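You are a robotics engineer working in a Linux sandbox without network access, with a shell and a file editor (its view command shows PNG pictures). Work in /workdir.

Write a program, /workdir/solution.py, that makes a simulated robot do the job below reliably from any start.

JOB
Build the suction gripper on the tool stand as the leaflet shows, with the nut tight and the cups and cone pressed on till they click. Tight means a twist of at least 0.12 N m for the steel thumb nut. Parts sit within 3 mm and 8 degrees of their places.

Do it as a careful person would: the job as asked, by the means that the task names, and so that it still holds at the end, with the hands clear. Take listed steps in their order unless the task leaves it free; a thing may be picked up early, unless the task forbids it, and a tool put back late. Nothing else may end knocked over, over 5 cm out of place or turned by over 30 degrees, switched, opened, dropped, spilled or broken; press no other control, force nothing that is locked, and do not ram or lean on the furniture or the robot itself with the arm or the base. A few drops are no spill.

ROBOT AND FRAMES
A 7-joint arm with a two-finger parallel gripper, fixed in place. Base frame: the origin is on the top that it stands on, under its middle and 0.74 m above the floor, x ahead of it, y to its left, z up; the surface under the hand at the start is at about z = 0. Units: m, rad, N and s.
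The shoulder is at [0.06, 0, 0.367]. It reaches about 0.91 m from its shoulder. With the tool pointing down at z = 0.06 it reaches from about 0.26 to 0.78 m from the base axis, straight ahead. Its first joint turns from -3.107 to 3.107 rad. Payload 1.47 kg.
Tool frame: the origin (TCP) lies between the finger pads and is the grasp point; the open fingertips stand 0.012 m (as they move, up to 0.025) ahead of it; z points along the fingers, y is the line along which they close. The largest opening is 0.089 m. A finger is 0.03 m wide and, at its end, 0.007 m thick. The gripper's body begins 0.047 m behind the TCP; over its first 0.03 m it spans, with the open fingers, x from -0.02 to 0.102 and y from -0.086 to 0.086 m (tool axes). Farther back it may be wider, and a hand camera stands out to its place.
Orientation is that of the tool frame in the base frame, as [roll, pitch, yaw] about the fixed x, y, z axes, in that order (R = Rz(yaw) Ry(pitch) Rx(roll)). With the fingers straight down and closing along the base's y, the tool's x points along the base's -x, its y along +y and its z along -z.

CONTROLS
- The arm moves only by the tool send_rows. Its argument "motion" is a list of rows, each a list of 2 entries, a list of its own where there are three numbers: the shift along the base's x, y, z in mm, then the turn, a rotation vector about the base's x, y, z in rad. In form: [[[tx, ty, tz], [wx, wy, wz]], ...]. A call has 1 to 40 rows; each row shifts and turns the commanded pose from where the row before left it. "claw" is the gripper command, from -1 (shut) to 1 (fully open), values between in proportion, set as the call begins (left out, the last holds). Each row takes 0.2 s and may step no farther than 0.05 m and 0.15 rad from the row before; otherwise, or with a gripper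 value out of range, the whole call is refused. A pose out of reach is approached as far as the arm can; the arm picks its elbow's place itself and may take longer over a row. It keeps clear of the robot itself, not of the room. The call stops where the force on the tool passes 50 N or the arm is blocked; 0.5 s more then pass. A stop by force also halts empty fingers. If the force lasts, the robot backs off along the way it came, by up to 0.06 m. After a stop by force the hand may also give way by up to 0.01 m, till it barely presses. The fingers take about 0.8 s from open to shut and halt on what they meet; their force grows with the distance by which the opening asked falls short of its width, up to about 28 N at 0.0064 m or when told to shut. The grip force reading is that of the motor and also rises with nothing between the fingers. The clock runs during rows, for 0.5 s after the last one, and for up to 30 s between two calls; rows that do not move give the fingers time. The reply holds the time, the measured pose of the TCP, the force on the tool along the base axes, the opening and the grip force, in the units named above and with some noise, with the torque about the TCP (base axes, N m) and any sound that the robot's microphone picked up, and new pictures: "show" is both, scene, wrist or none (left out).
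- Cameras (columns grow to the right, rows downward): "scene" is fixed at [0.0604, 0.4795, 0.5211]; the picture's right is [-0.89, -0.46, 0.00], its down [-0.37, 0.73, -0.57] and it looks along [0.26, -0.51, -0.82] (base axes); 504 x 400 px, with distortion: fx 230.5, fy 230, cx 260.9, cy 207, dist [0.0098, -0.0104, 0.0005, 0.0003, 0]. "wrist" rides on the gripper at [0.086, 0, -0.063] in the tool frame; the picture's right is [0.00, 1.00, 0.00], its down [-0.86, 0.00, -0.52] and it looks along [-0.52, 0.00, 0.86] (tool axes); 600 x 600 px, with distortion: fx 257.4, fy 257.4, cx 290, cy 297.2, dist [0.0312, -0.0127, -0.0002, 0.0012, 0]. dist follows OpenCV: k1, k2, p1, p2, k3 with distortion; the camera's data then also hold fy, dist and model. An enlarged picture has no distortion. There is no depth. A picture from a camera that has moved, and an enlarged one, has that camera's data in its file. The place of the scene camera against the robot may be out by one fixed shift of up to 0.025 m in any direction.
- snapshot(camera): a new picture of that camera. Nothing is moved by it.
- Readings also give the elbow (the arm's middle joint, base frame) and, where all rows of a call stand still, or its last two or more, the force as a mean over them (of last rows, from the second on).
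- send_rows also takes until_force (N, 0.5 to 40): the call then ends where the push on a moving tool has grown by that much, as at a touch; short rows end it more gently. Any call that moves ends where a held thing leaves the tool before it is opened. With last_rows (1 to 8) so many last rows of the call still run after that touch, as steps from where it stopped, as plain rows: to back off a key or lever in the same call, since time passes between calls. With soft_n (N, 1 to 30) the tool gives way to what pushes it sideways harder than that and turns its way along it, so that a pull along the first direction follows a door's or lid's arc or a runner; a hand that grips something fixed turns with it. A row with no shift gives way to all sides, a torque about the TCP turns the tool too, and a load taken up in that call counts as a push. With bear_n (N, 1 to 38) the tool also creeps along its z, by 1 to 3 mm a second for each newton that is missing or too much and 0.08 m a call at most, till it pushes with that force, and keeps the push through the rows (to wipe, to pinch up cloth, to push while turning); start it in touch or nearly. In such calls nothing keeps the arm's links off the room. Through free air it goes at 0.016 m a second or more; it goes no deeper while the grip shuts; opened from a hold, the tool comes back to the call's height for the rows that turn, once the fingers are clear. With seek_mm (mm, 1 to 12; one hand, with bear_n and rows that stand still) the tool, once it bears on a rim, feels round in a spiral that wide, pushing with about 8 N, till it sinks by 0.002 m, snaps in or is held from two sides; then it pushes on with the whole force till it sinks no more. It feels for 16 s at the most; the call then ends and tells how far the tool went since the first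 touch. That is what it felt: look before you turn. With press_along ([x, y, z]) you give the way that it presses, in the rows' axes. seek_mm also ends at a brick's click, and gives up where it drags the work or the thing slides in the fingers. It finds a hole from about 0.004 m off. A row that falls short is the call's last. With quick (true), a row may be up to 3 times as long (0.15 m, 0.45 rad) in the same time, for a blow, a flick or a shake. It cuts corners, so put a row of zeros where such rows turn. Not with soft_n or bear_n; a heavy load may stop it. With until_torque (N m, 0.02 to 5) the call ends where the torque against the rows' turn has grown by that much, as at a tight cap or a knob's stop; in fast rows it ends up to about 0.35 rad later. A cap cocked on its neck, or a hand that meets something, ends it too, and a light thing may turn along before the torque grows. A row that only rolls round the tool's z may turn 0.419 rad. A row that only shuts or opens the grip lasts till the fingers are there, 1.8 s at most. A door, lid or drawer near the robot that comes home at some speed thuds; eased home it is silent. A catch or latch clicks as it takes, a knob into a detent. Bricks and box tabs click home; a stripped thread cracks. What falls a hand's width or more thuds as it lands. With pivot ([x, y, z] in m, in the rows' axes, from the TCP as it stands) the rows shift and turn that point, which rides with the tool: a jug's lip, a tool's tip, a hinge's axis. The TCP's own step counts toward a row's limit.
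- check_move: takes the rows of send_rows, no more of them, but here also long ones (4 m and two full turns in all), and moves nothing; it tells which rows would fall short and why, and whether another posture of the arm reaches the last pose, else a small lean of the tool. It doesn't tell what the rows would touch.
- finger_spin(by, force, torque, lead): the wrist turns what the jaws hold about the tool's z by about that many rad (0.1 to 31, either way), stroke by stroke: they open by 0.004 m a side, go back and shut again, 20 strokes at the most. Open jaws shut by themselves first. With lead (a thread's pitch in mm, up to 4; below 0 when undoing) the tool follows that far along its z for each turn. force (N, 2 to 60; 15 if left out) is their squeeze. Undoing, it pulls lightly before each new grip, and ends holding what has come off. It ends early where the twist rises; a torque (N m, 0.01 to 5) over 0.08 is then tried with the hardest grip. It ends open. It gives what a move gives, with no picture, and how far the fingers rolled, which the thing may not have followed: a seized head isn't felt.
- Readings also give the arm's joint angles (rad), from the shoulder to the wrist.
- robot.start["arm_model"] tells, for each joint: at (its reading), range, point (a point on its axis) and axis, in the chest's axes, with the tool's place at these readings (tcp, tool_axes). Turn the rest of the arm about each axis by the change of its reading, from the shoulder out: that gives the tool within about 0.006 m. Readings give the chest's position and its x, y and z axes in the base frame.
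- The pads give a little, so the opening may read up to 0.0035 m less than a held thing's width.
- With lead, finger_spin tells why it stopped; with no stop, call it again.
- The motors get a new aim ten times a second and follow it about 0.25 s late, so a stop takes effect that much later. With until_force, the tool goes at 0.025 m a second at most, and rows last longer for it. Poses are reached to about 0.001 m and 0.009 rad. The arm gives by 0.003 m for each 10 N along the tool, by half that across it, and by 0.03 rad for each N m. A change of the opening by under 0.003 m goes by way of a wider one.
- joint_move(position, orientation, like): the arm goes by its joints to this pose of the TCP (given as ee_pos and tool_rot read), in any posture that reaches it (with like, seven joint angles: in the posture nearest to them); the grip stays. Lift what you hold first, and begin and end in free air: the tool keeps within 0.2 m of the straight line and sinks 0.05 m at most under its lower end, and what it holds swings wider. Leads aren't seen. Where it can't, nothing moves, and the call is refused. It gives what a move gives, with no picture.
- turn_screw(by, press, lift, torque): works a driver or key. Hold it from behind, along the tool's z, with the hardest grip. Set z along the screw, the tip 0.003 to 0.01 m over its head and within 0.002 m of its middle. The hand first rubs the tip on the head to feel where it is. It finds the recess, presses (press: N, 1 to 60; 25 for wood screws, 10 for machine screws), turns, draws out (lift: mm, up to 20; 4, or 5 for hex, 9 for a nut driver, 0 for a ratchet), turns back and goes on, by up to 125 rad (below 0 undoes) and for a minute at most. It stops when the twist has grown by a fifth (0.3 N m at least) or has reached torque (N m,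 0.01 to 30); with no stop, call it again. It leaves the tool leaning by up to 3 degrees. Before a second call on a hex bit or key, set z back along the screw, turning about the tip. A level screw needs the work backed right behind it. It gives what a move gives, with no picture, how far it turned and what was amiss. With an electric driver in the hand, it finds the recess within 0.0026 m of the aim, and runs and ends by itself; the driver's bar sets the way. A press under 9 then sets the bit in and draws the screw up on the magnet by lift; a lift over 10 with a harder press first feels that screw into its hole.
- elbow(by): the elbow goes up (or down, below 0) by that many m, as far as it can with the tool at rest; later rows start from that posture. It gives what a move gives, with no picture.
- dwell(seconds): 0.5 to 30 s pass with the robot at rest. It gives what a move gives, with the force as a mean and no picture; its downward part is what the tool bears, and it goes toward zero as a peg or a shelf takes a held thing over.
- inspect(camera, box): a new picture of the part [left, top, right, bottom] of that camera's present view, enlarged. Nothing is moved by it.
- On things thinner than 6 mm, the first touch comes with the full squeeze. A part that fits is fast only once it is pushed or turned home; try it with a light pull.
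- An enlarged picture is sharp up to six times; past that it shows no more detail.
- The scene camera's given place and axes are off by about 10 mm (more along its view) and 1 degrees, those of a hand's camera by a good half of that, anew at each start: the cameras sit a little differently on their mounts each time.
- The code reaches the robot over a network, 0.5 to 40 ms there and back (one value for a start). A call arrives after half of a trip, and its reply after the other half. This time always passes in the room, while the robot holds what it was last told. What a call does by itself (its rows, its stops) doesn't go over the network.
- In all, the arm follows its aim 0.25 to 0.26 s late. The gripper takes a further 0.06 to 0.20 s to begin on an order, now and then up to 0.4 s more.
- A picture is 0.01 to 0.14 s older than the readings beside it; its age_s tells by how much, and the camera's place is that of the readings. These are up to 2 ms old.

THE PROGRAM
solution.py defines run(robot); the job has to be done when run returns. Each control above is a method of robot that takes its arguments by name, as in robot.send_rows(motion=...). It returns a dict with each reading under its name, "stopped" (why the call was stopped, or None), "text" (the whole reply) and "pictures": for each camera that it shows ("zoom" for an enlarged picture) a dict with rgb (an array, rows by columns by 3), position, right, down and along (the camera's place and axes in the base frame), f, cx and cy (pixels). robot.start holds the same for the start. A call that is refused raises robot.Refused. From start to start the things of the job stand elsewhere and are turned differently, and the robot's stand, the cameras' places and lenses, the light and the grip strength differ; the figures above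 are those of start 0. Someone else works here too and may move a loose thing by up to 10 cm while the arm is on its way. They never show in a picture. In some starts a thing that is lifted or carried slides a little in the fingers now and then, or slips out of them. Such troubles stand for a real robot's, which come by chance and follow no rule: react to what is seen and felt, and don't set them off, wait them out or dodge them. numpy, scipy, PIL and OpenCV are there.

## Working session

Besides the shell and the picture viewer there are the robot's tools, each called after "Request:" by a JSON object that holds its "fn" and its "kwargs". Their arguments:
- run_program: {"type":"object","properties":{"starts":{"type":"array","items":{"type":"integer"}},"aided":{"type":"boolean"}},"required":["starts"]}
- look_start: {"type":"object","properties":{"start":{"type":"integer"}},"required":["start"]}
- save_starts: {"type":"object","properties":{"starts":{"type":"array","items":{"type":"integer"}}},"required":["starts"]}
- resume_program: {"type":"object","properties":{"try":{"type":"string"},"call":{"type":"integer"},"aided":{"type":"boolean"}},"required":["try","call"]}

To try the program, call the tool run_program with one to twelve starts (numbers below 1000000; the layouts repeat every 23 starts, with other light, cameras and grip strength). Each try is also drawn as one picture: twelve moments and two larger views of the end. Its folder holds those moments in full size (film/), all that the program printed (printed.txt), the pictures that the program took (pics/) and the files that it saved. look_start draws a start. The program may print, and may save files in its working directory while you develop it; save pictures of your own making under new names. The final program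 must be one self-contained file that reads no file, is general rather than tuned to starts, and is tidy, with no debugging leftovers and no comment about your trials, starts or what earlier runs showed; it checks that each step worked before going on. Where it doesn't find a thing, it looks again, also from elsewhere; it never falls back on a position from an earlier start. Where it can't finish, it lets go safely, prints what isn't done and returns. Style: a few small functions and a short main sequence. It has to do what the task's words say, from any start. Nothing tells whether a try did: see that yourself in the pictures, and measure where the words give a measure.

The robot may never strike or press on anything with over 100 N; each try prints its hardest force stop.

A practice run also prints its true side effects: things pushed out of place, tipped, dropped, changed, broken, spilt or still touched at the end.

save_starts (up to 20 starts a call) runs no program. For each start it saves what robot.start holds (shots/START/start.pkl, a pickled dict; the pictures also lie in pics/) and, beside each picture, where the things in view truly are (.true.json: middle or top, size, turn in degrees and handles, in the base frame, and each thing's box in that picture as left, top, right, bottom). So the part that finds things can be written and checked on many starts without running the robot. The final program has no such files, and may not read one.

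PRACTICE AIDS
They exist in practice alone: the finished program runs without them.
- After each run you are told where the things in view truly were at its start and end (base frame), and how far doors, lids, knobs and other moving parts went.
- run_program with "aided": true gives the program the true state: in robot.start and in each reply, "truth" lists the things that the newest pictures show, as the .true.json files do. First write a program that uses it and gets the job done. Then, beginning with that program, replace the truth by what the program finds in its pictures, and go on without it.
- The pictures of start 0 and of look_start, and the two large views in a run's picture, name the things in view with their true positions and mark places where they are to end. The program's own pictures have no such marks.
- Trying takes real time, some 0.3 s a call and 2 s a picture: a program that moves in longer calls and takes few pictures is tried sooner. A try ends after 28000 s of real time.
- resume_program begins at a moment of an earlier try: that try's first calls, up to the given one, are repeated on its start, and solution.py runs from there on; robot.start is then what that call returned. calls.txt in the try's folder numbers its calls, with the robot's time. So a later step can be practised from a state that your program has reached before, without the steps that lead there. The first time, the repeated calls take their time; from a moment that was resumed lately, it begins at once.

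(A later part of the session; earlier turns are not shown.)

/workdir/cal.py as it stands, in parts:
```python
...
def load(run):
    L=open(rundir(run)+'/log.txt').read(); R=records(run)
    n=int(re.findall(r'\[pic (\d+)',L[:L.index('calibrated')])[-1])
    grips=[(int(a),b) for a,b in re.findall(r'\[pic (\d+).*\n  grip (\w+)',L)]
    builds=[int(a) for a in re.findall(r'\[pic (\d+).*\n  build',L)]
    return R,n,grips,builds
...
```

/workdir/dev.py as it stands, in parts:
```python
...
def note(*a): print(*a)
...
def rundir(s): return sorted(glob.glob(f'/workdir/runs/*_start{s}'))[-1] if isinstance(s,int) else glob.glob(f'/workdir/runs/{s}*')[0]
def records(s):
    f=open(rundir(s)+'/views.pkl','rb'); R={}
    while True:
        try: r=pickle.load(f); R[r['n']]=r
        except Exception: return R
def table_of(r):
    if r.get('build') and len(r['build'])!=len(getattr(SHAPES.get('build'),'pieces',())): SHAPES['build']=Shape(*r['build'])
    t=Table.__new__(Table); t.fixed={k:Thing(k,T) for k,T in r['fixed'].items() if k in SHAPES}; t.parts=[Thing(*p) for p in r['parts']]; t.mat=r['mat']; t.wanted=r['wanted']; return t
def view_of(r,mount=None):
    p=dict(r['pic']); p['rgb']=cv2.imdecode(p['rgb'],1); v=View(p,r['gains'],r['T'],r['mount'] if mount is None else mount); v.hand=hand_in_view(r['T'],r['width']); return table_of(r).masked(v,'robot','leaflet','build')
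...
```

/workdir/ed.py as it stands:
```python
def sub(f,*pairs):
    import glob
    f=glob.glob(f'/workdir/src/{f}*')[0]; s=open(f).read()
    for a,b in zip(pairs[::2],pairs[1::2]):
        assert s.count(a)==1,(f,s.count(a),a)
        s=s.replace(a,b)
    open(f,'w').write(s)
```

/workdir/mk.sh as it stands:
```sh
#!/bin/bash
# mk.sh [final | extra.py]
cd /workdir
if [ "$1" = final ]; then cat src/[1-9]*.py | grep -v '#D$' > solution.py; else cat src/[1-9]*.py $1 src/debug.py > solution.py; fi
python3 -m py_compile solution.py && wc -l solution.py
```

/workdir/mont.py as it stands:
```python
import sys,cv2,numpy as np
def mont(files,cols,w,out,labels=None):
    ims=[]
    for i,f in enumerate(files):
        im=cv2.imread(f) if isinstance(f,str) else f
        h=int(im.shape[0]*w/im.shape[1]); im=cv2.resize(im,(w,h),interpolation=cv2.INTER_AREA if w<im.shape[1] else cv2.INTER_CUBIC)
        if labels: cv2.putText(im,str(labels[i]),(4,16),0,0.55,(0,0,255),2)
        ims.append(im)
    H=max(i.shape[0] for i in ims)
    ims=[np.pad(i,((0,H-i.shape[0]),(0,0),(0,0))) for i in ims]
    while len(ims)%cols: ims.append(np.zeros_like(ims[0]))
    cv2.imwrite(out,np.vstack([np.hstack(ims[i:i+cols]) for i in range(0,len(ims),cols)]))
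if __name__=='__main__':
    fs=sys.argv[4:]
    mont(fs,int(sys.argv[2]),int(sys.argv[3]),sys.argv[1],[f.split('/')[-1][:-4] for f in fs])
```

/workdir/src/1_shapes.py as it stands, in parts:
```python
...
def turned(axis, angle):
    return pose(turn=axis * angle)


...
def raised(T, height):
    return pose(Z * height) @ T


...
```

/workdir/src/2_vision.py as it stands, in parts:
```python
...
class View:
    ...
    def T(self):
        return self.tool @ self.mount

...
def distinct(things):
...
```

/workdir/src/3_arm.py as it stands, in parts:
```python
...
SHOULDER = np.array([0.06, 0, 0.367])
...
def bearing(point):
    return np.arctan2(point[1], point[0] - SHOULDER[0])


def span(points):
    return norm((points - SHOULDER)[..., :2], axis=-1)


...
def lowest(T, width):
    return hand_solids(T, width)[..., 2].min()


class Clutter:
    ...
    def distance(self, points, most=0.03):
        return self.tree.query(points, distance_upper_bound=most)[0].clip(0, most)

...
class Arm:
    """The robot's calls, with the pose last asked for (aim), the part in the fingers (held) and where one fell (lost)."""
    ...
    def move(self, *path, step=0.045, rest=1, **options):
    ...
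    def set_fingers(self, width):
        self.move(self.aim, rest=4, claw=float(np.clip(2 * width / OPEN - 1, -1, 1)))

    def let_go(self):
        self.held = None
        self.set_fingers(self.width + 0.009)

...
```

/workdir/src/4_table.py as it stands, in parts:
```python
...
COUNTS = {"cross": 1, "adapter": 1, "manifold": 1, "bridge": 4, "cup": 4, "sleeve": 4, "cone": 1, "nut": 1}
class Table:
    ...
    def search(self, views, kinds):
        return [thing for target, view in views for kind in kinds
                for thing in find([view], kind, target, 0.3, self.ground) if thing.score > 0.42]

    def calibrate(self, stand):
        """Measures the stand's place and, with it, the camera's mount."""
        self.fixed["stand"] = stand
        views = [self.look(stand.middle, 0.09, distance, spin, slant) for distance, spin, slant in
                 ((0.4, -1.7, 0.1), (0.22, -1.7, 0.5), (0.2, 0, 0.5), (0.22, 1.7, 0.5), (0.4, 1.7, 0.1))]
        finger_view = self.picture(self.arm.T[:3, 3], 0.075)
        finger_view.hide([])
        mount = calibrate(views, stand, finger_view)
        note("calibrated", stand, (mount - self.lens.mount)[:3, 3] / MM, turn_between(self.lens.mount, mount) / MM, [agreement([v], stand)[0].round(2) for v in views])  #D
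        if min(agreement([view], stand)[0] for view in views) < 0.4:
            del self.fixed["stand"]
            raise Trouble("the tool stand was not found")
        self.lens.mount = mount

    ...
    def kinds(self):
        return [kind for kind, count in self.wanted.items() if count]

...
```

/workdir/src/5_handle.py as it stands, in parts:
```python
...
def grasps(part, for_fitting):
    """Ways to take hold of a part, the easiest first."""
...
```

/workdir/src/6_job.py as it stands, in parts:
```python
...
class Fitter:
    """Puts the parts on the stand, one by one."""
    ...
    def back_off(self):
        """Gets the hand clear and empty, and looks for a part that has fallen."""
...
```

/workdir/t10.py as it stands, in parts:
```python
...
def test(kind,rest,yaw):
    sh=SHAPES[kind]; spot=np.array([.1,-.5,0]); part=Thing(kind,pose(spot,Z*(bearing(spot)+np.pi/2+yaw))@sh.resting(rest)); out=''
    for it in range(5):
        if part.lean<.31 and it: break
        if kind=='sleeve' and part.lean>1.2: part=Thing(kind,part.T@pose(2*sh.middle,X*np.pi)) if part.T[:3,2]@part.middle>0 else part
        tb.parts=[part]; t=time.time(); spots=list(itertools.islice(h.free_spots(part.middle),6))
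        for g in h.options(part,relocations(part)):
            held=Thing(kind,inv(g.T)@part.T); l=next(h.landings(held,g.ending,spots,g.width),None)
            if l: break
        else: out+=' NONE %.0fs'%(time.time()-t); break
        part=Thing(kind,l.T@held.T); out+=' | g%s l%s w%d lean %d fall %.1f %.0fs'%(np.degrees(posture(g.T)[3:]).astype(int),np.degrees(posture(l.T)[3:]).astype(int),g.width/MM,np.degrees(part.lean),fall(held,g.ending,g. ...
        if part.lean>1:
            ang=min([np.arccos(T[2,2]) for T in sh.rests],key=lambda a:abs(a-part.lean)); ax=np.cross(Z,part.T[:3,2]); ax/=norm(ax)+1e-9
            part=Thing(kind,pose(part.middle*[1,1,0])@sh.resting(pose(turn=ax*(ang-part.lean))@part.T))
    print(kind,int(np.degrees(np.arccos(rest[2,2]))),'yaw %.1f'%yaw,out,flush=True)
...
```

```bash
cd /workdir && python3 - <<'E'
from ed import sub
sub('5','''    found = []
    for grasp, lean in itertools.product(grasps(part, False), leans):
''','''    found, facing = [], (turned(Z, -bearing(part.middle)) @ part.T)[0, 2] < -0.9
    for grasp, lean in itertools.product(grasps(part, False), leans):
''',
'''            found.append(replace(grasp, cost=grasp.cost + 2 * tilt + 7 * lean + 500 * height, ending=T))
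''','''            left_to_do = np.interp(lean, (0, 0.3, np.pi / 2, np.pi), (0, 2, 10 if facing else 6, 20))
            found.append(replace(grasp, cost=grasp.cost + 2 * tilt + 500 * height + left_to_do, ending=T))
''',
'''        """Empty places in easy reach, the best first."""
        table = self.table
''','''        """Empty places in easy reach, those first that also leave room for a slanting hand."""
        table, clutter = self.table, self.table.clutter()
''',
'''        room = table.clutter().distance(spots + 0.01 * Z, 0.09)
        cost = 0.05 * norm(spots - near, axis=1) + 0.1 * from_stand + 0.1 * abs(span(spots) - 0.47) - room
''','''        room = clutter.distance(spots + 0.01 * Z, 0.09)
        slant = 0.5 * Z - 0.87 * (spots - SHOULDER) * [1, 1, 0] / span(spots)[:, None]
        hand_room = np.min([clutter.distance(spots + d * slant, 0.09) for d in (0.1, 0.15, 0.2, 0.3)], axis=0)
        cost = 0.05 * norm(spots - near, axis=1) + 0.1 * from_stand + 0.2 * abs(span(spots) - 0.52) - room - hand_room
''','np.linspace(-2, 2, 9)}','np.linspace(-2, 2, 13)}')
E
sed -i 's/part.lean<.31 and it/part.lean<.36 and it/' t10.py
(python3 t10.py cone sleeve cup nut >/tmp/a.txt & python3 t10.py bridge adapter manifold > /tmp/b.txt; wait; cat /tmp/a.txt /tmp/b.txt)
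```

```text
cone 90 yaw 0.0  | g[0 0 0] l[  0   0 -95] w16 lean 90 fall 0.4 0s | g[ 0  0 84] l[0 0 0] w16 lean 90 fall 0.4 1s | g[ 0 59  0] l[  0 -21   0] w16 lean 8 fall 1.4 0s
cone 90 yaw 1.4  | g[ 0  0 80] l[  0   0 -95] w16 lean 90 fall 0.4 1s | g[ 0  0 84] l[0 0 0] w16 lean 90 fall 0.4 1s | g[ 0 59  0] l[  0 -21   0] w16 lean 8 fall 1.4 0s
cone 90 yaw 3.0  | g[  0  50 -12] l[ 10 -22  -1] w16 lean 19 fall 4.2 0s
cone 117 yaw 0.0  | g[  0 -14   0] l[ -10   -5 -115] w16 lean 90 fall 0.4 0s | g[ 0  0 65] l[0 0 0] w16 lean 90 fall 0.4 1s | g[ 0 59  0] l[  0 -21   0] w16 lean 8 fall 1.4 0s
cone 117 yaw 1.4  | g[-14  -2  79] l[11  2 77] w16 lean 90 fall 0.4 1s | g[ 0  0 76] l[  0   0 114] w16 lean 90 fall 0.4 1s | g[  0   0 -65] l[0 0 0] w16 lean 90 fall 0.4 1s | g[ 0 59  0] l[  0 -21   0] w16 lean 8 fall 1.4 0s
cone 117 yaw 3.0  | g[-2 14 -8] l[  0 -11   0] w16 lean 90 fall 0.4 0s | g[ 0 49  0] l[  0 -22   0] w16 lean 17 fall 1.2 0s
sleeve 90 yaw 0.0  | g[ 0 59  0] l[  0 -29   0] w16 lean 0 fall 0.4 0s
sleeve 90 yaw 1.4  | g[ 0  0 80] l[0 0 0] w16 lean 90 fall 0.4 1s | g[ 0 39  0] l[-27 -18  55] w16 lean 17 fall 0.4 0s
sleeve 90 yaw 3.0  | g[  2  40 -11] l[ 12 -31  -2] w16 lean 19 fall 0.6 0s
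cup 81 yaw 0.0  | g[  0 -29   0] l[17 48 19] w26 lean 0 fall 0.4 1s
cup 81 yaw 1.4  | g[-29  -5  78] l[17 48 19] w26 lean 0 fall 0.4 1s
cup 81 yaw 3.0  | g[-4 29 -8] l[  0 -33   0] w26 lean 17 fall 0.4 1s
cup 180 yaw 0.0  | g[  0 -29   0] l[-58  12 -78] w26 lean 90 fall 2.7 6s | g[ 28  -7 -75] l[ 0 51  0] w26 lean 0 fall 0.4 1s
nut 90 yaw 0.0  | g[  0 -14   0] l[-56  12 -77] w24 lean 17 fall 0.4 1s
nut 90 yaw 1.4  | g[-14  -2  78] l[-56  12 -77] w24 lean 17 fall 0.4 1s
nut 90 yaw 3.0  | g[  0  50 -12] l[ 10 -22  -1] w24 lean 19 fall 5.6 1s
nut 180 yaw 0.0  | g[ 0 59  0] l[  0 -11   0] w24 lean 108 fall 0.4 4s | g[ 0 49  0] l[  0 -22   0] w24 lean 17 fall 1.6 1s
bridge 90 yaw 0.0  | g[0 0 0] l[   0    0 -113] w42 lean 90 fall 0.4 0s | g[ 0  0 65] l[0 0 0] w42 lean 90 fall 0.4 0s | g[ 0 59  0] l[  0 -29   0] w42 lean 0 fall 0.4 0s
bridge 90 yaw 1.4  | g[ 0  0 79] l[   0    0 -114] w42 lean 90 fall 0.4 0s | g[ 0  0 65] l[0 0 0] w42 lean 90 fall 0.4 0s | g[ 0 59  0] l[  0 -29   0] w42 lean 0 fall 0.4 0s
bridge 90 yaw 3.0  | g[ 0  0 -8] l[0 0 0] w42 lean 90 fall 0.4 0s | g[0 0 0] l[0 0 0] w42 lean 90 fall 0.4 0s | g[ 0 59  0] l[  0 -29   0] w42 lean 0 fall 0.4 0s
bridge 180 yaw 0.0  | g[-29   0  89] l[-58  12 -78] w12 lean 90 fall 0.4 1s | g[ 28  -7 -74] l[ 0 59  0] w12 lean 0 fall 0.4 0s
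bridge 180 yaw 1.4  | g[  5 -29  -9] l[-58  12 -78] w12 lean 90 fall 0.4 1s | g[ 28  -7 -74] l[ 0 59  0] w12 lean 0 fall 0.4 0s
bridge 180 yaw 3.0  | g[-29  -4  81] l[-58  12 -78] w12 lean 90 fall 0.4 1s | g[ 28  -7 -74] l[ 0 59  0] w12 lean 0 fall 0.4 0s
bridge 90 yaw 0.0  | g[-29  -1  88] l[-58  12 -77] w12 lean 0 fall 0.4 0s
bridge 90 yaw 1.4  | g[ 0  0 -9] l[0 0 0] w12 lean 90 fall 0.4 1s | g[ 0 49  0] l[ 24 -31 -37] w12 lean 0 fall 0.4 0s
bridge 90 yaw 3.0  | g[ 0  0 82] l[0 0 0] w12 lean 90 fall 0.4 0s | g[ 0 49  0] l[ 24 -31 -37] w12 lean 0 fall 0.4 0s
adapter 90 yaw 0.0  | g[  0 -29   0] l[58 13 77] w50 lean 0 fall 0.4 1s
adapter 90 yaw 1.4  | g[-29  -4  80] l[-50  31 -57] w50 lean 0 fall 0.4 1s
adapter 90 yaw 3.0  | g[-4 29 -8] l[ 13 -40 -18] w50 lean 17 fall 0.4 1s
adapter 113 yaw 0.0  | g[  0 -14   0] l[  7  -3 116] w50 lean 90 fall 0.4 0s | g[-27  12 115] l[ 0 59  0] w50 lean 0 fall 0.4 1s
adapter 113 yaw 1.4  | g[ 0  0 82] l[ 20 -10 118] w50 lean 90 fall 0.4 1s | g[  0   0 -62] l[0 0 0] w50 lean 90 fall 0.4 1s | g[ 0 39  0] l[  0 -32   0] w50 lean 17 fall 0.4 0s
adapter 113 yaw 3.0  | g[ 1 60 -9] l[ 22 -29 -21] w50 lean 19 fall 0.7 1s
manifold 90 yaw 0.0  | g[  0 -29   0] l[58 13 77] w56 lean 0 fall 0.4 1s
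manifold 90 yaw 1.4  | g[-29  -6  77] l[-58  13 -77] w56 lean 0 fall 0.4 2s
manifold 90 yaw 3.0  | g[  2  40 -11] l[ 21 -26 -21] w56 lean 19 fall 0.4 1s
manifold 180 yaw 0.0  | g[  0 -29   0] l[-58  11 -78] w56 lean 90 fall 0.4 8s | g[ 28  -8 -74] l[ 0 59  0] w56 lean 0 fall 0.4 1s
```

```bash
cd /workdir && cat > t11.py <<'E'
from dev import *
import resource,re
def mem(): return resource.getrusage(resource.RUSAGE_SELF).ru_maxrss//1024
f=open(rundir(sys.argv[1])+'/views.pkl','rb'); L=open(rundir(sys.argv[1])+'/log.txt').read()
n=int(re.findall(r'\[pic (\d+)',L[:L.index('calibrated')])[-1]); R={}
for k in range(n+1): r=pickle.load(f); R[r['n']]=r
print('base',mem()); tb=table_of(R[n+1]); t=time.time()
views=[]
for k in range(3,n-5):
    v=view_of(R[k],R[n+1]['mount']); d=v.T[:3,:3]@np.r_[(np.array([300,300])-v.centre)/v.f,1]; views.append((v.T[:3,3]-d*v.T[2,3]/d[2],v))
print(len(views),mem())
parts=distinct(tb.search(views,tb.kinds())); print(mem(),time.time()-t,time.process_time(),{k:[round(p.score,2) for p in parts if p.kind==k] for k in COUNTS})
print(L[L.index('survey'):].split('\n')[1])
E
python3 t11.py 018_start15
```

```text
base 90
12 201
273 37.32964277267456 38.310485519 {'cross': [0.75], 'adapter': [0.83], 'manifold': [0.89, 0.43], 'bridge': [0.95, 0.91, 0.89, 0.86, 0.62, 0.59, 0.6], 'cup': [0.74, 0.71, 0.69, 0.64], 'sleeve': [0.91, 0.9, 0.9, 0.86], 'cone': [0.95], 'nut': [0.71, 0.64, 0.51, 0.5, 0.51, 0.48, 0.49, 0.48, 0.47, 0.43]}
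    {'cross': '0.75', 'adapter': '0.83', 'manifold': '0.89', 'bridge': '0.95 0.91 0.89 0.86 0.62/90 0.60/90 0.59/90', 'cup': '0.74 0.71 0.70 0.64', 'sleeve': '0.91 0.90 0.89 0.88', 'cone': '0.95', 'nut': '0.71 0.64/90 0.50/90 0.50/90 0.48/90 0.48/90 0.48/90 0.48/90 0.47/90 0.46/90 0.43/90'}
```

```bash
cd /workdir && cat > x2.py <<'E'

# ---- practice only: drop carried parts at random
_hover, _travel, _D = Fitter.hover, Arm.travel, dict(on=False, seen=set(), rng=None)
def hover(self, step):
    if _D['rng'] is None: _D['rng'] = np.random.default_rng(int(abs(self.table.lens.mount[0, 3]) * 1e7))
    _D['on'] = step not in _D['seen'] and _D['rng'].random() < (0.5 if step.kind not in ('adapter', 'cross') else 0.3); _D['seen'].add(step)
    try: _hover(self, step)
    finally: _D['on'] = False
def travel(self, path, **o):
    if _D['on']:
        _D['on'] = False
        _travel(self, path[:_D['rng'].integers(1, len(path) * 2 // 3 + 1)], **o)
        note('DROP', self.held.kind, self.T[:3, 3]); self.set_fingers(self.width + 0.006); self.set_fingers(0); self.set_fingers(0)
    _travel(self, path, **o)
Fitter.hover, Arm.travel = hover, travel
E
python3 - <<'E'
from ed import sub
sub('6','''    def persist(self''','''    def abandon(self):
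        """Lowers a part that no place was found for till it touches, and leaves it there."""
        arm = self.arm
        with suppress(Trouble):
            arm.move(raised(arm.aim, -lowest(arm.aim, arm.width)), step=0.003, until_force=3)
        with suppress(Trouble):
            arm.let_go()
            arm.move(raised(arm.aim, 0.08), step=0.012)

    def persist(self''',
'''    fitter.back_off()
    left''','''    if arm.held:
        fitter.abandon()
    left''')
E
./mk.sh x2.py
```

```text
1510 solution.py
```

Request:
{"fn": "run_program", "kwargs": {"starts": [4,5,6,9,10,11,17,21], "aided": true}}

```text
start 4: the program ran to its end; ended at 1922 s after 1156 calls; force stops 0; side effects: grip bridge on the floor; picture: runs/019_start4/film.png
truly, at the start (base frame, m): wrist adapter middle [0.337, -0.419, 0.036], turned -172.0 degrees; gripper cross middle [0.166, -0.411, 0.025], turned -128.0 degrees; vacuum manifold middle [0.412, -0.208, 0.007], turned 80.0 degrees; filter sleeve middle [0.143, -0.214, 0.013], turned -129.0 degrees; air bridge middle [0.301, -0.09, 0.014], turned 51.0 degrees; filter sleeve middle [0.351, -0.356, 0.013], turned 70.0 degrees; air bridge middle [0.357, 0.095, 0.014], turned 87.0 degrees; filter sleeve middle [0.3, -0.006, 0.013], turned -17.0 degrees; air bridge middle [0.362, -0.104, 0.02], turned 130.0 degrees; filter sleeve middle [0.31, 0.065, 0.013], turned 171.0 degrees; air bridge middle [0.376, -0.293, 0.014], turned -89.0 degrees; steel thumb nut middle [0.3, -0.569, 0.007], turned 14.0 degrees; centring cone middle [0.363, -0.722, 0.014], turned -99.0 degrees; suction cup middle [0.243, -0.211, 0.025], turned -139.0 degrees; suction cup middle [0.352, 0.161, 0.015], turned -180.0 degrees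; suction cup middle [0.434, -0.044, 0.015], turned 55.0 degrees
truly, at the end (base frame, m): wrist adapter middle [0.245, -0.262, 0.07], turned -180.0 degrees; gripper cross middle [0.245, -0.263, 0.081], turned -90.0 degrees; vacuum manifold middle [0.245, -0.263, 0.073], turned 180.0 degrees; filter sleeve middle [0.06, -0.52, 0.013], turned -146.0 degrees; filter sleeve middle [0.351, -0.356, 0.013], turned 70.0 degrees; air bridge middle [0.246, -0.226, 0.082], turned -90.0 degrees; filter sleeve middle [0.3, -0.006, 0.013], turned -17.0 degrees; air bridge middle [0.281, -0.263, 0.082], turned 179.0 degrees; filter sleeve middle [0.31, 0.065, 0.013], turned 171.0 degrees; air bridge middle [0.209, -0.262, 0.082], turned 180.0 degrees; steel thumb nut middle [0.245, -0.262, 0.086], turned 24.0 degrees; centring cone middle [0.363, -0.722, 0.014], turned -99.0 degrees; suction cup middle [0.3, -0.5, 0.015], turned -163.0 degrees; suction cup middle [0.352, 0.161, 0.015], turned -180.0 degrees; suction cup middle [0.434, -0.044, 0.015], turned 55.0 degrees; suction cup middle [0.093, -0.221, 0.015], turned -26.0 degrees
Setback: the part slipped out of the fingers
Setback: the adapter is no longer where it was
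Setback: the part slipped out of the fingers
Setback: the part slipped out of the fingers
Setback: the part slipped out of the fingers
Setback: the part slipped out of the fingers
Setback: no bridge was found
Setback: no bridge was found
Setback: no bridge was found
Setback: no bridge was found
Setback: no bridge was found
Setback: no bridge was found
Not fitted: bridge, sleeve, sleeve, sleeve, sleeve, cup, cup, cup, cup, cone

start 5: the program ran to its end; ended at 2442 s after 550 calls; force stops 0; side effects: none; picture: runs/019_start5/film.png
truly, at the start (base frame, m): wrist adapter middle [0.482, -0.102, 0.036], turned 114.0 degrees; gripper cross middle [0.562, -0.256, 0.025], turned -36.0 degrees; vacuum manifold middle [0.402, -0.201, 0.007], turned 125.0 degrees; filter sleeve middle [0.21, -0.027, 0.013], turned -145.0 degrees; air bridge middle [0.213, 0.201, 0.014], turned 139.0 degrees; filter sleeve middle [0.325, 0.107, 0.013], turned 162.0 degrees; air bridge middle [0.065, 0.269, 0.014], turned 69.0 degrees; filter sleeve middle [0.3, -0.185, 0.013], turned 124.0 degrees; air bridge middle [0.437, 0.117, 0.014], turned 130.0 degrees; filter sleeve middle [0.29, 0.356, 0.013], turned -76.0 degrees; air bridge middle [0.419, 0.207, 0.014], turned -72.0 degrees; steel thumb nut middle [0.701, -0.319, 0.007], turned -77.0 degrees; centring cone middle [0.734, -0.277, 0.014], turned 24.0 degrees; suction cup middle [0.408, -0.085, 0.015], turned -32.0 degrees; suction cup middle [0.307, -0.119, 0.015], turned -91.0 degrees; suction cup middle [0.271, -0.08, 0.015], turned -149.0 degrees
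truly, at the end (base frame, m): wrist adapter middle [0.359, -0.012, 0.07], turned 133.0 degrees; gripper cross middle [0.359, -0.012, 0.081], turned -49.0 degrees; vacuum manifold middle [0.359, -0.012, 0.073], turned 131.0 degrees; filter sleeve middle [0.58, 0.0, 0.013], turned -126.0 degrees; air bridge middle [0.213, 0.201, 0.014], turned 139.0 degrees; filter sleeve middle [0.325, 0.107, 0.013], turned 162.0 degrees; air bridge middle [0.065, 0.269, 0.014], turned 69.0 degrees; filter sleeve middle [0.3, -0.185, 0.013], turned 124.0 degrees; air bridge middle [0.437, 0.117, 0.014], turned 130.0 degrees; filter sleeve middle [0.29, 0.356, 0.013], turned -76.0 degrees; air bridge middle [0.419, 0.207, 0.014], turned -72.0 degrees; steel thumb nut middle [0.359, -0.012, 0.086], turned -101.0 degrees; centring cone middle [0.734, -0.277, 0.014], turned 24.0 degrees; suction cup middle [0.64, -0.08, 0.015], turned -22.0 degrees; suction cup middle [0.52, 0.061, 0.015], turned -54.0 degrees; suction cup middle [0.182, -0.095, 0.015], turned -141.0 degrees
Setback: the cup is no longer where it was
Setback: the arm was stopped: stopped in row 16: the arm was blocked (forearm on something outside); the commanded pose is now the measured one
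Setback: the part slipped out of the fingers
Setback: the part slipped out of the fingers
Setback: the part slipped out of the fingers
Setback: the nut did not get tight
Setback: the nut did not get tight
Setback: the nut did not get tight
Setback: the nut did not get tight
Setback: the nut did not get tight
Not fitted: nut, bridge, bridge, bridge, bridge, sleeve, sleeve, sleeve, sleeve, cup, cup, cup, cup, cone

start 6: the program ran to its end; ended at 587 s after 385 calls; force stops 0; side effects: none; picture: runs/019_start6/film.png
truly, at the start (base frame, m): wrist adapter middle [0.364, -0.455, 0.036], turned -61.0 degrees; gripper cross middle [0.17, -0.747, 0.025], turned -175.0 degrees; vacuum manifold middle [0.264, -0.558, 0.007], turned -141.0 degrees; filter sleeve middle [0.198, -0.54, 0.013], turned -41.0 degrees; air bridge middle [0.275, -0.478, 0.014], turned -180.0 degrees; filter sleeve middle [0.278, -0.44, 0.013], turned 165.0 degrees; air bridge middle [0.248, -0.134, 0.014], turned -118.0 degrees; filter sleeve middle [0.182, -0.258, 0.013], turned -128.0 degrees; air bridge middle [0.393, -0.261, 0.014], turned -56.0 degrees; filter sleeve middle [0.261, -0.28, 0.013], turned -28.0 degrees; air bridge middle [0.269, -0.328, 0.014], turned 0.0 degrees; steel thumb nut middle [0.394, -0.67, 0.007], turned 51.0 degrees; centring cone middle [0.391, -0.724, 0.014], turned -68.0 degrees; suction cup middle [0.394, -0.046, 0.015], turned 63.0 degrees; suction cup middle [0.32, -0.372, 0.015], turned 64.0 degrees; suction cup middle [0.243, -0.233, 0.015], turned -137.0 degrees
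truly, at the end (base frame, m): wrist adapter middle [0.195, -0.413, 0.07], turned -90.0 degrees; gripper cross middle [0.194, -0.413, 0.081], turned 90.0 degrees; vacuum manifold middle [0.24, -0.51, 0.007], turned -155.0 degrees; filter sleeve middle [0.1, -0.6, 0.013], turned -53.0 degrees; air bridge middle [0.08, -0.54, 0.014], turned -178.0 degrees; filter sleeve middle [0.18, -0.6, 0.013], turned 151.0 degrees; air bridge middle [0.393, -0.261, 0.014], turned -56.0 degrees; filter sleeve middle [0.261, -0.28, 0.013], turned -28.0 degrees; air bridge middle [0.269, -0.328, 0.014], turned 0.0 degrees; steel thumb nut middle [0.394, -0.67, 0.007], turned 51.0 degrees; centring cone middle [0.391, -0.724, 0.014], turned -68.0 degrees; suction cup middle [0.394, -0.046, 0.015], turned 63.0 degrees; suction cup middle [0.32, -0.372, 0.015], turned 64.0 degrees; cup board middle [0.051, -0.249, 0.009], turned 54.0 degrees; leaflet middle [-0.085, -0.689, 0.133], turned 87.0 degrees
Setback: the arm was stopped: stopped in row 7: the held thing left the tool; the commanded pose is now the measured one
Setback: the part slipped out of the fingers
Setback: the manifold is no longer where it was
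Setback: the manifold is no longer where it was
Setback: the manifold is no longer where it was
Setback: the manifold is no longer where it was
Setback: the manifold is no longer where it was
Not fitted: manifold, nut, bridge, bridge, bridge, bridge, sleeve, sleeve, sleeve, sleeve, cup, cup, cup, cup, cone

start 9: the program ran to its end; ended at 2534 s after 1741 calls; force stops 0; side effects: grip filter on the floor; picture: runs/019_start9/film.png
truly, at the start (base frame, m): wrist adapter middle [0.428, -0.739, 0.036], turned -114.0 degrees; gripper cross middle [0.231, -0.658, 0.025], turned 33.0 degrees; vacuum manifold middle [0.427, -0.407, 0.007], turned 167.0 degrees; filter sleeve middle [0.358, -0.365, 0.013], turned -96.0 degrees; air bridge middle [0.153, -0.334, 0.014], turned 117.0 degrees; filter sleeve middle [0.198, 0.029, 0.013], turned -142.0 degrees; air bridge middle [0.394, -0.025, 0.014], turned 103.0 degrees; filter sleeve middle [0.406, -0.317, 0.013], turned -78.0 degrees; air bridge middle [0.307, -0.169, 0.014], turned -121.0 degrees; filter sleeve middle [0.436, -0.11, 0.013], turned -35.0 degrees; air bridge middle [0.349, -0.047, 0.016], turned 98.0 degrees; steel thumb nut middle [0.391, -0.562, 0.007], turned 149.0 degrees; centring cone middle [0.346, -0.415, 0.014], turned -18.0 degrees; suction cup middle [0.177, -0.056, 0.025], turned 96.0 degrees; suction cup middle [0.267, -0.292, 0.015], turned 43.0 degrees; suction cup middle [0.208, -0.124, 0.025], turned -147.0 degrees
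truly, at the end (base frame, m): wrist adapter middle [0.245, -0.413, 0.07], turned -90.0 degrees; gripper cross middle [0.245, -0.413, 0.081], turned 90.0 degrees; vacuum manifold middle [0.245, -0.413, 0.073], turned -180.0 degrees; filter sleeve middle [0.324, -0.412, 0.079], turned -114.0 degrees; air bridge middle [0.281, -0.412, 0.082], turned -180.0 degrees; air bridge middle [0.245, -0.377, 0.082], turned 91.0 degrees; filter sleeve middle [0.245, -0.334, 0.079], turned 35.0 degrees; air bridge middle [0.209, -0.413, 0.082], turned 0.0 degrees; filter sleeve middle [0.166, -0.413, 0.079], turned -87.0 degrees; air bridge middle [0.246, -0.449, 0.082], turned 90.0 degrees; steel thumb nut middle [0.245, -0.413, 0.086], turned 140.0 degrees; centring cone middle [0.42, -0.5, 0.014], turned -13.0 degrees; suction cup middle [0.177, -0.056, 0.025], turned 96.0 degrees; suction cup middle [0.08, -0.46, 0.015], turned 34.0 degrees; suction cup middle [0.208, -0.124, 0.025], turned -147.0 degrees; suction cup middle [0.347, -0.285, 0.015], turned -48.0 degrees
Setback: the part slipped out of the fingers
Setback: the part slipped out of the fingers
Setback: the part slipped out of the fingers
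Setback: the part slipped out of the fingers
Setback: the part slipped out of the fingers
Setback: the part slipped out of the fingers
Setback: the part slipped out of the fingers
Setback: the part slipped out of the fingers
Setback: the part slipped out of the fingers
Setback: the part slipped out of the fingers
Setback: no sleeve was found
Setback: no sleeve was found
Setback: no sleeve was found
Setback: no sleeve was found
Setback: no sleeve was found
Setback: no sleeve was found
Not fitted: sleeve, cup, cup, cup, cup, cone

start 10: the program ran to its end; ended at 1643 s after 1079 calls; force stops 0; side effects: grip bridge on the floor; picture: runs/019_start10/film.png
truly, at the start (base frame, m): wrist adapter middle [0.41, -0.313, 0.036], turned -138.0 degrees; gripper cross middle [0.175, -0.569, 0.025], turned -150.0 degrees; vacuum manifold middle [0.36, -0.618, 0.007], turned 95.0 degrees; filter sleeve middle [0.176, -0.273, 0.013], turned -91.0 degrees; air bridge middle [0.306, -0.102, 0.014], turned -108.0 degrees; filter sleeve middle [0.159, -0.395, 0.013], turned -8.0 degrees; air bridge middle [0.414, -0.492, 0.014], turned 143.0 degrees; filter sleeve middle [0.077, -0.418, 0.013], turned 162.0 degrees; air bridge middle [0.278, -0.312, 0.014], turned -72.0 degrees; filter sleeve middle [0.416, -0.14, 0.013], turned 156.0 degrees; air bridge middle [0.196, 0.037, 0.014], turned 139.0 degrees; steel thumb nut middle [0.269, -0.777, 0.007], turned -162.0 degrees; centring cone middle [0.349, -0.531, 0.014], turned 125.0 degrees; suction cup middle [0.289, -0.218, 0.015], turned 113.0 degrees; suction cup middle [0.439, -0.043, 0.015], turned -48.0 degrees; suction cup middle [0.461, -0.16, 0.015], turned 157.0 degrees
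truly, at the end (base frame, m): wrist adapter middle [0.245, -0.413, 0.07], turned 179.0 degrees; gripper cross middle [0.245, -0.413, 0.081], turned -91.0 degrees; vacuum manifold middle [0.245, -0.413, 0.073], turned 89.0 degrees; filter sleeve middle [0.176, -0.273, 0.013], turned -91.0 degrees; air bridge middle [0.209, -0.412, 0.082], turned 0.0 degrees; filter sleeve middle [0.06, -0.48, 0.013], turned -27.0 degrees; filter sleeve middle [0.077, -0.418, 0.013], turned 162.0 degrees; air bridge middle [0.281, -0.413, 0.082], turned -1.0 degrees; filter sleeve middle [0.416, -0.14, 0.013], turned 156.0 degrees; air bridge middle [0.245, -0.376, 0.082], turned -92.0 degrees; steel thumb nut middle [0.245, -0.413, 0.086], turned -140.0 degrees; centring cone middle [0.349, -0.531, 0.014], turned 125.0 degrees; suction cup middle [0.289, -0.218, 0.015], turned 113.0 degrees; suction cup middle [0.439, -0.043, 0.015], turned -48.0 degrees; suction cup middle [0.461, -0.16, 0.015], turned 157.0 degrees; suction cup middle [0.34, -0.019, 0.015], turned -38.0 degrees
Setback: the part slipped out of the fingers
Setback: the adapter is no longer where it was
Setback: the part slipped out of the fingers
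Setback: the part slipped out of the fingers
Setback: the part slipped out of the fingers
Setback: no bridge was found
Setback: no bridge was found
Setback: no bridge was found
Setback: no bridge was found
Setback: no bridge was found
Setback: no bridge was found
Not fitted: bridge, sleeve, sleeve, sleeve, sleeve, cup, cup, cup, cup, cone

start 11: the program ran to its end; ended at 895 s after 520 calls; force stops 0; side effects: none; picture: runs/019_start11/film.png
truly, at the start (base frame, m): wrist adapter middle [0.455, 0.423, 0.036], turned -161.0 degrees; gripper cross middle [0.476, 0.219, 0.025], turned 160.0 degrees; vacuum manifold middle [0.712, 0.443, 0.007], turned 92.0 degrees; filter sleeve middle [0.203, 0.325, 0.013], turned -55.0 degrees; air bridge middle [0.057, 0.446, 0.014], turned 13.0 degrees; filter sleeve middle [-0.12, 0.3, 0.013], turned -144.0 degrees; air bridge middle [0.001, 0.452, 0.014], turned 120.0 degrees; filter sleeve middle [-0.174, 0.23, 0.013], turned 7.0 degrees; air bridge middle [0.146, 0.13, 0.014], turned -117.0 degrees; filter sleeve middle [0.144, 0.321, 0.013], turned -36.0 degrees; air bridge middle [-0.104, 0.361, 0.014], turned 127.0 degrees; steel thumb nut middle [0.554, 0.383, 0.007], turned 51.0 degrees; centring cone middle [0.76, 0.34, 0.014], turned -165.0 degrees; suction cup middle [0.236, 0.226, 0.025], turned 12.0 degrees; suction cup middle [0.24, 0.422, 0.015], turned 40.0 degrees; suction cup middle [0.176, 0.401, 0.015], turned -111.0 degrees
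truly, at the end (base frame, m): wrist adapter middle [0.263, 0.245, 0.07], turned -179.0 degrees; gripper cross middle [0.262, 0.245, 0.081], turned -179.0 degrees; vacuum manifold middle [0.262, 0.245, 0.073], turned 91.0 degrees; filter sleeve middle [0.203, 0.325, 0.013], turned -55.0 degrees; air bridge middle [0.057, 0.446, 0.014], turned 13.0 degrees; filter sleeve middle [-0.12, 0.3, 0.013], turned -144.0 degrees; air bridge middle [0.001, 0.452, 0.014], turned 120.0 degrees; filter sleeve middle [-0.174, 0.23, 0.013], turned 7.0 degrees; air bridge middle [0.146, 0.13, 0.014], turned -117.0 degrees; filter sleeve middle [0.144, 0.321, 0.013], turned -36.0 degrees; air bridge middle [-0.104, 0.361, 0.014], turned 127.0 degrees; steel thumb nut middle [0.263, 0.245, 0.086], turned 57.0 degrees; centring cone middle [0.76, 0.34, 0.014], turned -165.0 degrees; suction cup middle [0.401, 0.34, 0.015], turned 20.0 degrees; suction cup middle [0.24, 0.422, 0.015], turned 40.0 degrees; suction cup middle [0.176, 0.401, 0.015], turned -111.0 degrees
Setback: the fingers missed the cup
Setback: the part slipped out of the fingers
Setback: the part slipped out of the fingers
Setback: the part slipped out of the fingers
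Setback: the bridge cannot be reached
Setback: the bridge cannot be reached
Setback: the bridge cannot be reached
Setback: the bridge cannot be reached
Setback: the bridge cannot be reached
Setback: the bridge cannot be reached
Not fitted: bridge, bridge, bridge, bridge, sleeve, sleeve, sleeve, sleeve, cup, cup, cup, cup, cone

start 17: the program ran to its end; ended at 761 s after 500 calls; force stops 0; side effects: grip nut on the floor; picture: runs/019_start17/film.png
truly, at the start (base frame, m): wrist adapter middle [0.083, -0.327, 0.036], turned -179.0 degrees; gripper cross middle [0.189, -0.618, 0.025], turned 93.0 degrees; vacuum manifold middle [0.38, -0.466, 0.007], turned 68.0 degrees; filter sleeve middle [0.427, 0.02, 0.013], turned 179.0 degrees; air bridge middle [0.354, 0.045, 0.014], turned -25.0 degrees; filter sleeve middle [0.117, -0.177, 0.013], turned -103.0 degrees; air bridge middle [0.234, -0.22, 0.014], turned -12.0 degrees; filter sleeve middle [0.351, -0.211, 0.013], turned -21.0 degrees; air bridge middle [0.402, -0.218, 0.014], turned -8.0 degrees; filter sleeve middle [0.361, -0.271, 0.013], turned 26.0 degrees; air bridge middle [0.453, -0.304, 0.014], turned -81.0 degrees; steel thumb nut middle [0.373, -0.36, 0.007], turned 41.0 degrees; centring cone middle [0.283, -0.46, 0.014], turned -91.0 degrees; suction cup middle [0.42, -0.079, 0.015], turned -1.0 degrees; suction cup middle [0.159, -0.312, 0.015], turned 122.0 degrees; suction cup middle [0.287, -0.288, 0.025], turned -111.0 degrees
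truly, at the end (base frame, m): wrist adapter middle [0.245, -0.313, 0.07], turned 180.0 degrees; gripper cross middle [0.245, -0.313, 0.081], turned 90.0 degrees; vacuum manifold middle [0.244, -0.312, 0.073], turned 90.0 degrees; filter sleeve middle [0.427, 0.02, 0.013], turned 179.0 degrees; air bridge middle [0.354, 0.045, 0.014], turned -25.0 degrees; filter sleeve middle [0.117, -0.177, 0.013], turned -103.0 degrees; air bridge middle [0.139, -0.44, 0.014], turned -80.0 degrees; filter sleeve middle [0.351, -0.211, 0.013], turned -21.0 degrees; air bridge middle [0.402, -0.218, 0.014], turned -8.0 degrees; filter sleeve middle [0.239, -0.501, 0.013], turned -1.0 degrees; air bridge middle [0.453, -0.304, 0.014], turned -81.0 degrees; centring cone middle [0.283, -0.46, 0.014], turned -91.0 degrees; suction cup middle [0.42, -0.079, 0.015], turned -1.0 degrees; suction cup middle [0.1, -0.54, 0.015], turned 105.0 degrees; suction cup middle [0.3, -0.52, 0.015], turned -170.0 degrees; suction cup middle [0.379, 0.091, 0.015], turned 143.0 degrees
Setback: the part slipped out of the fingers
Setback: the part slipped out of the fingers
Setback: no place to look from
Setback: no place to look from
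Setback: no place to look from
Setback: no place to look from
Setback: no place to look from
Not fitted: nut, bridge, bridge, bridge, bridge, sleeve, sleeve, sleeve, sleeve, cup, cup, cup, cup, cone

start 21: the program ran to its end; ended at 1409 s after 821 calls; force stops 0; side effects: none; picture: runs/019_start21/film.png
truly, at the start (base frame, m): wrist adapter middle [0.417, -0.277, 0.036], turned 137.0 degrees; gripper cross middle [0.173, -0.469, 0.025], turned 69.0 degrees; vacuum manifold middle [0.416, -0.546, 0.007], turned -172.0 degrees; filter sleeve middle [0.404, 0.101, 0.013], turned -101.0 degrees; air bridge middle [0.467, -0.07, 0.014], turned -99.0 degrees; filter sleeve middle [0.329, -0.344, 0.013], turned 119.0 degrees; air bridge middle [0.295, -0.144, 0.014], turned 121.0 degrees; filter sleeve middle [0.092, -0.206, 0.013], turned -16.0 degrees; air bridge middle [0.44, -0.131, 0.014], turned 154.0 degrees; filter sleeve middle [0.307, -0.047, 0.013], turned -80.0 degrees; air bridge middle [0.425, 0.029, 0.014], turned -46.0 degrees; steel thumb nut middle [0.327, -0.503, 0.007], turned 103.0 degrees; centring cone middle [0.444, -0.685, 0.014], turned 91.0 degrees; suction cup middle [0.339, -0.286, 0.015], turned 139.0 degrees; suction cup middle [0.383, -0.204, 0.015], turned -58.0 degrees; suction cup middle [0.415, 0.158, 0.015], turned 22.0 degrees
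truly, at the end (base frame, m): wrist adapter middle [0.245, -0.262, 0.07], turned 90.0 degrees; gripper cross middle [0.245, -0.263, 0.081], turned 90.0 degrees; vacuum manifold middle [0.361, -0.463, 0.024], turned -179.0 degrees; air bridge middle [0.467, -0.07, 0.014], turned -99.0 degrees; filter sleeve middle [0.329, -0.344, 0.013], turned 119.0 degrees; air bridge middle [0.3, -0.42, 0.014], turned 120.0 degrees; filter sleeve middle [0.092, -0.206, 0.013], turned -16.0 degrees; air bridge middle [0.44, -0.131, 0.014], turned 154.0 degrees; filter sleeve middle [0.307, -0.047, 0.013], turned -80.0 degrees; steel thumb nut middle [0.327, -0.503, 0.007], turned 103.0 degrees; centring cone middle [0.444, -0.685, 0.014], turned 91.0 degrees; suction cup middle [0.382, -0.451, 0.011], turned 121.0 degrees; suction cup middle [0.383, -0.204, 0.015], turned -58.0 degrees; suction cup middle [0.4, -0.401, 0.015], turned -66.0 degrees
Setback: the part slipped out of the fingers
Setback: the part slipped out of the fingers
Setback: no manifold was found
Setback: no manifold was found
Setback: no manifold was found
Setback: no manifold was found
Setback: no manifold was found
Not fitted: manifold, nut, bridge, bridge, bridge, bridge, sleeve, sleeve, sleeve, sleeve, cup, cup, cup, cup, cone
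```

```bash
cd /workdir; for s in 4 5 6 9 10 11 17 21; do echo == $s $(tail -n1 runs/019_start$s/log.txt); grep -E "^DROP|turned up|left the tool|blocked|heard.*thud" runs/019_start$s/log.txt | cut -c1-170 | sed 's/; the commanded.*//' | head -32; done
```

```text
== 4 END real 1848
   ! send_rows 249.2 [0.2424, -0.2112, 0.1067] [ 0.3 -0.4 -0.1]  stopped in row 6: the held thing left the tool
  turned up cup(243.2 -211.6 24.7 y1.9 l0.0 s0.90)
  turned up adapter(347.6 -497.2 35.1 y12.7 l0.0 s0.82)
DROP manifold [ 0.3493 -0.2397  0.1605]
  turned up manifold(402.3 -191.7 6.4 y2.9 l0.0 s0.90)
DROP bridge [ 0.3004 -0.2036  0.1595]
   ! send_rows 779.5 [0.3003, -0.2036, 0.1593] [0.01 0.12 0.32] heard: thud, thud None
DROP bridge [ 0.2227 -0.4719  0.1   ]
  turned up bridge(222.5 -471.6 13.1 y8.9 l0.0 s0.94)
DROP bridge [0.3635 0.0582 0.1001]
  turned up bridge(405.9 133.2 5.9 y-86.4 l90.0 s0.80)
== 5 END real 2521
   ! send_rows 269.6 [0.2973, -0.0859, 0.4194] [-1.1 -1.7  0.1]  stopped in row 16: the arm was blocked (forearm on something outside)
SETBACK the arm was stopped: stopped in row 16: the arm was blocked (forearm on something outside)
   ! send_rows 464.8 [0.4015, -0.2021, 0.0841] [-0.64 -0.12  1.98]  stopped in row 6: the held thing left the tool
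  turned up manifold(401.7 -202.6 6.4 y36.7 l0.0 s0.78)
  turned up cup(180.9 -94.5 14.6 y2.8 l180.0 s0.60)
DROP manifold [ 0.4025 -0.1792  0.1167]
   ! send_rows 496.2 [0.4024, -0.1793, 0.1165] [0.   0.21 2.4 ] heard: thud None
  turned up manifold(409.6 -167.9 6.4 y38.9 l0.0 s0.80)
DROP nut [ 0.4685 -0.1591  0.1513]
  turned up nut(496.4 -172.8 6.9 y-1.1 l0.0 s0.68)
== 6 END real 701
   ! send_rows 358.5 [0.2169, -0.4314, 0.1599] [-0.02  0.12  0.84]  stopped in row 7: the held thing left the tool
SETBACK the arm was stopped: stopped in row 7: the held thing left the tool
  turned up cross(223.4 -465.0 26.6 y75.1 l0.0 s0.62)
DROP manifold [ 0.2379 -0.5083  0.1607]
   ! send_rows 454.8 [0.238, -0.5083, 0.1606] [ 0.17 -0.04  2.33] heard: thud None
  turned up manifold(238.9 -509.9 6.2 y25.1 l0.0 s0.83)
== 9 END real 2412
DROP manifold [ 0.3649 -0.4172  0.1623]
   ! send_rows 447.6 [0.3651, -0.4172, 0.1622] [-0.04 -0.28  2.42] heard: thud None
  turned up manifold(361.7 -419.6 6.2 y83.1 l0.0 s0.84)
DROP bridge [ 0.0803 -0.3998  0.0987]
  turned up bridge(81.0 -400.6 13.1 y92.5 l0.0 s0.92)
DROP bridge [ 0.3075 -0.1767  0.0995]
  turned up bridge(307.9 -177.1 13.1 y64.1 l0.0 s0.93)
DROP bridge [ 0.3594 -0.0828  0.1021]
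  turned up bridge(373.9 -155.4 23.3 y97.9 l0.0 s0.86)
   ! send_rows 1170.7 [0.1603, -0.5992, 0.0942] [-1.19 -0.68  0.33]  stopped in row 13: the held thing left the tool
  turned up bridge(268.5 -547.9 20.8 y123.7 l90.0 s0.80)
DROP bridge [ 0.3619 -0.4351  0.159 ]
   ! send_rows 1311.9 [0.362, -0.4352, 0.159] [-0.11 -0.08 -0.11] heard: thud None
  turned up bridge(356.5 -449.1 6.0 y-23.5 l90.0 s0.80)
DROP sleeve [ 0.1186 -0.5203  0.0981]
  turned up sleeve(119.6 -520.3 12.9 y-15.9 l0.0 s0.83)
DROP sleeve [ 0.2412 -0.3999  0.1722]
   ! send_rows 1559.5 [0.2413, -0.3997, 0.1721] [0.25 0.01 0.27] heard: thud None
  turned up sleeve(220.4 -503.8 7.8 y93.7 l90.0 s0.75)
DROP sleeve [ 0.3082 -0.3701  0.1727]
   ! send_rows 1707.4 [0.3085, -0.3702, 0.1727] [ 0.1  -0.15  0.  ] heard: thud, thud, thud None
   ! send_rows 1709.3 [0.3084, -0.37, 0.173] [-0.05 -0.17  0.33] heard: thud None
   ! send_rows 1744.2 [0.2104, -0.5036, 0.0906] [0.61 0.59 0.19]  stopped in row 1: the held thing left the tool
  turned up sleeve(133.9 -615.6 7.7 y57.5 l90.0 s0.75)
== 10 END real 1626
DROP adapter [ 0.3675 -0.3479  0.1199]
   ! send_rows 219.8 [0.3677, -0.348, 0.12] [-0.03 -0.02 -0.4 ] heard: thud None
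  turned up adapter(367.3 -347.8 35.4 y28.7 l0.0 s0.76)
DROP nut [ 0.3998 -0.358   0.152 ]
   ! send_rows 497.8 [0.3994, -0.3587, 0.1516] [0.02 0.05 0.63] heard: thud None
  turned up nut(399.5 -357.7 6.9 y0.0 l0.0 s0.68)
DROP bridge [ 0.3333 -0.451   0.1766]
   ! send_rows 747.1 [0.3333, -0.4508, 0.1765] [-0.29  0.14  0.41] heard: thud, thud, thud None
DROP bridge [ 0.3155 -0.1905  0.1743]
   ! send_rows 849.6 [0.315, -0.1905, 0.1742] [ 0.16 -0.13  0.17] heard: thud None
  turned up bridge(314.4 -190.7 12.9 y104.6 l0.0 s0.89)
== 11 END real 1060
DROP adapter [0.4571 0.4226 0.1175]
   ! send_rows 279.6 [0.4571, 0.4226, 0.1175] [ 0.13  0.02 -0.32] heard: thud None
  turned up adapter(417.1 453.9 35.2 y17.9 l0.0 s0.77)
DROP manifold [0.4782 0.2155 0.0834]
  turned up manifold(476.7 223.7 6.5 y82.8 l0.0 s0.83)
DROP nut [0.5557 0.3845 0.0918]
  turned up nut(555.3 384.6 7.0 y2.0 l0.0 s0.71)
  turned up bridge(145.3 130.1 13.3 y63.2 l0.0 s0.89)
  turned up bridge(145.8 130.4 13.2 y63.0 l0.0 s0.89)
== 17 END real 815
DROP manifold [ 0.3323 -0.4164  0.1432]
   ! send_rows 446.3 [0.3323, -0.4165, 0.143] [-0.22  0.01  2.46] heard: thud None
  turned up manifold(338.9 -406.7 6.3 y76.4 l0.0 s0.89)
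DROP nut [ 0.3066 -0.3409  0.1642]
   ! send_rows 543.3 [0.3069, -0.3412, 0.1643] [ 0.21 -0.02  0.46] heard: thud, thud, thud None
== 21 END real 1420
DROP cross [ 0.2066 -0.4117  0.1592]
   ! send_rows 351.4 [0.2065, -0.4118, 0.159] [-0.18  0.28  0.93] heard: thud None
  turned up cross(205.9 -411.7 25.1 y74.6 l0.0 s0.77)
DROP manifold [ 0.3658 -0.4595  0.0831]
```

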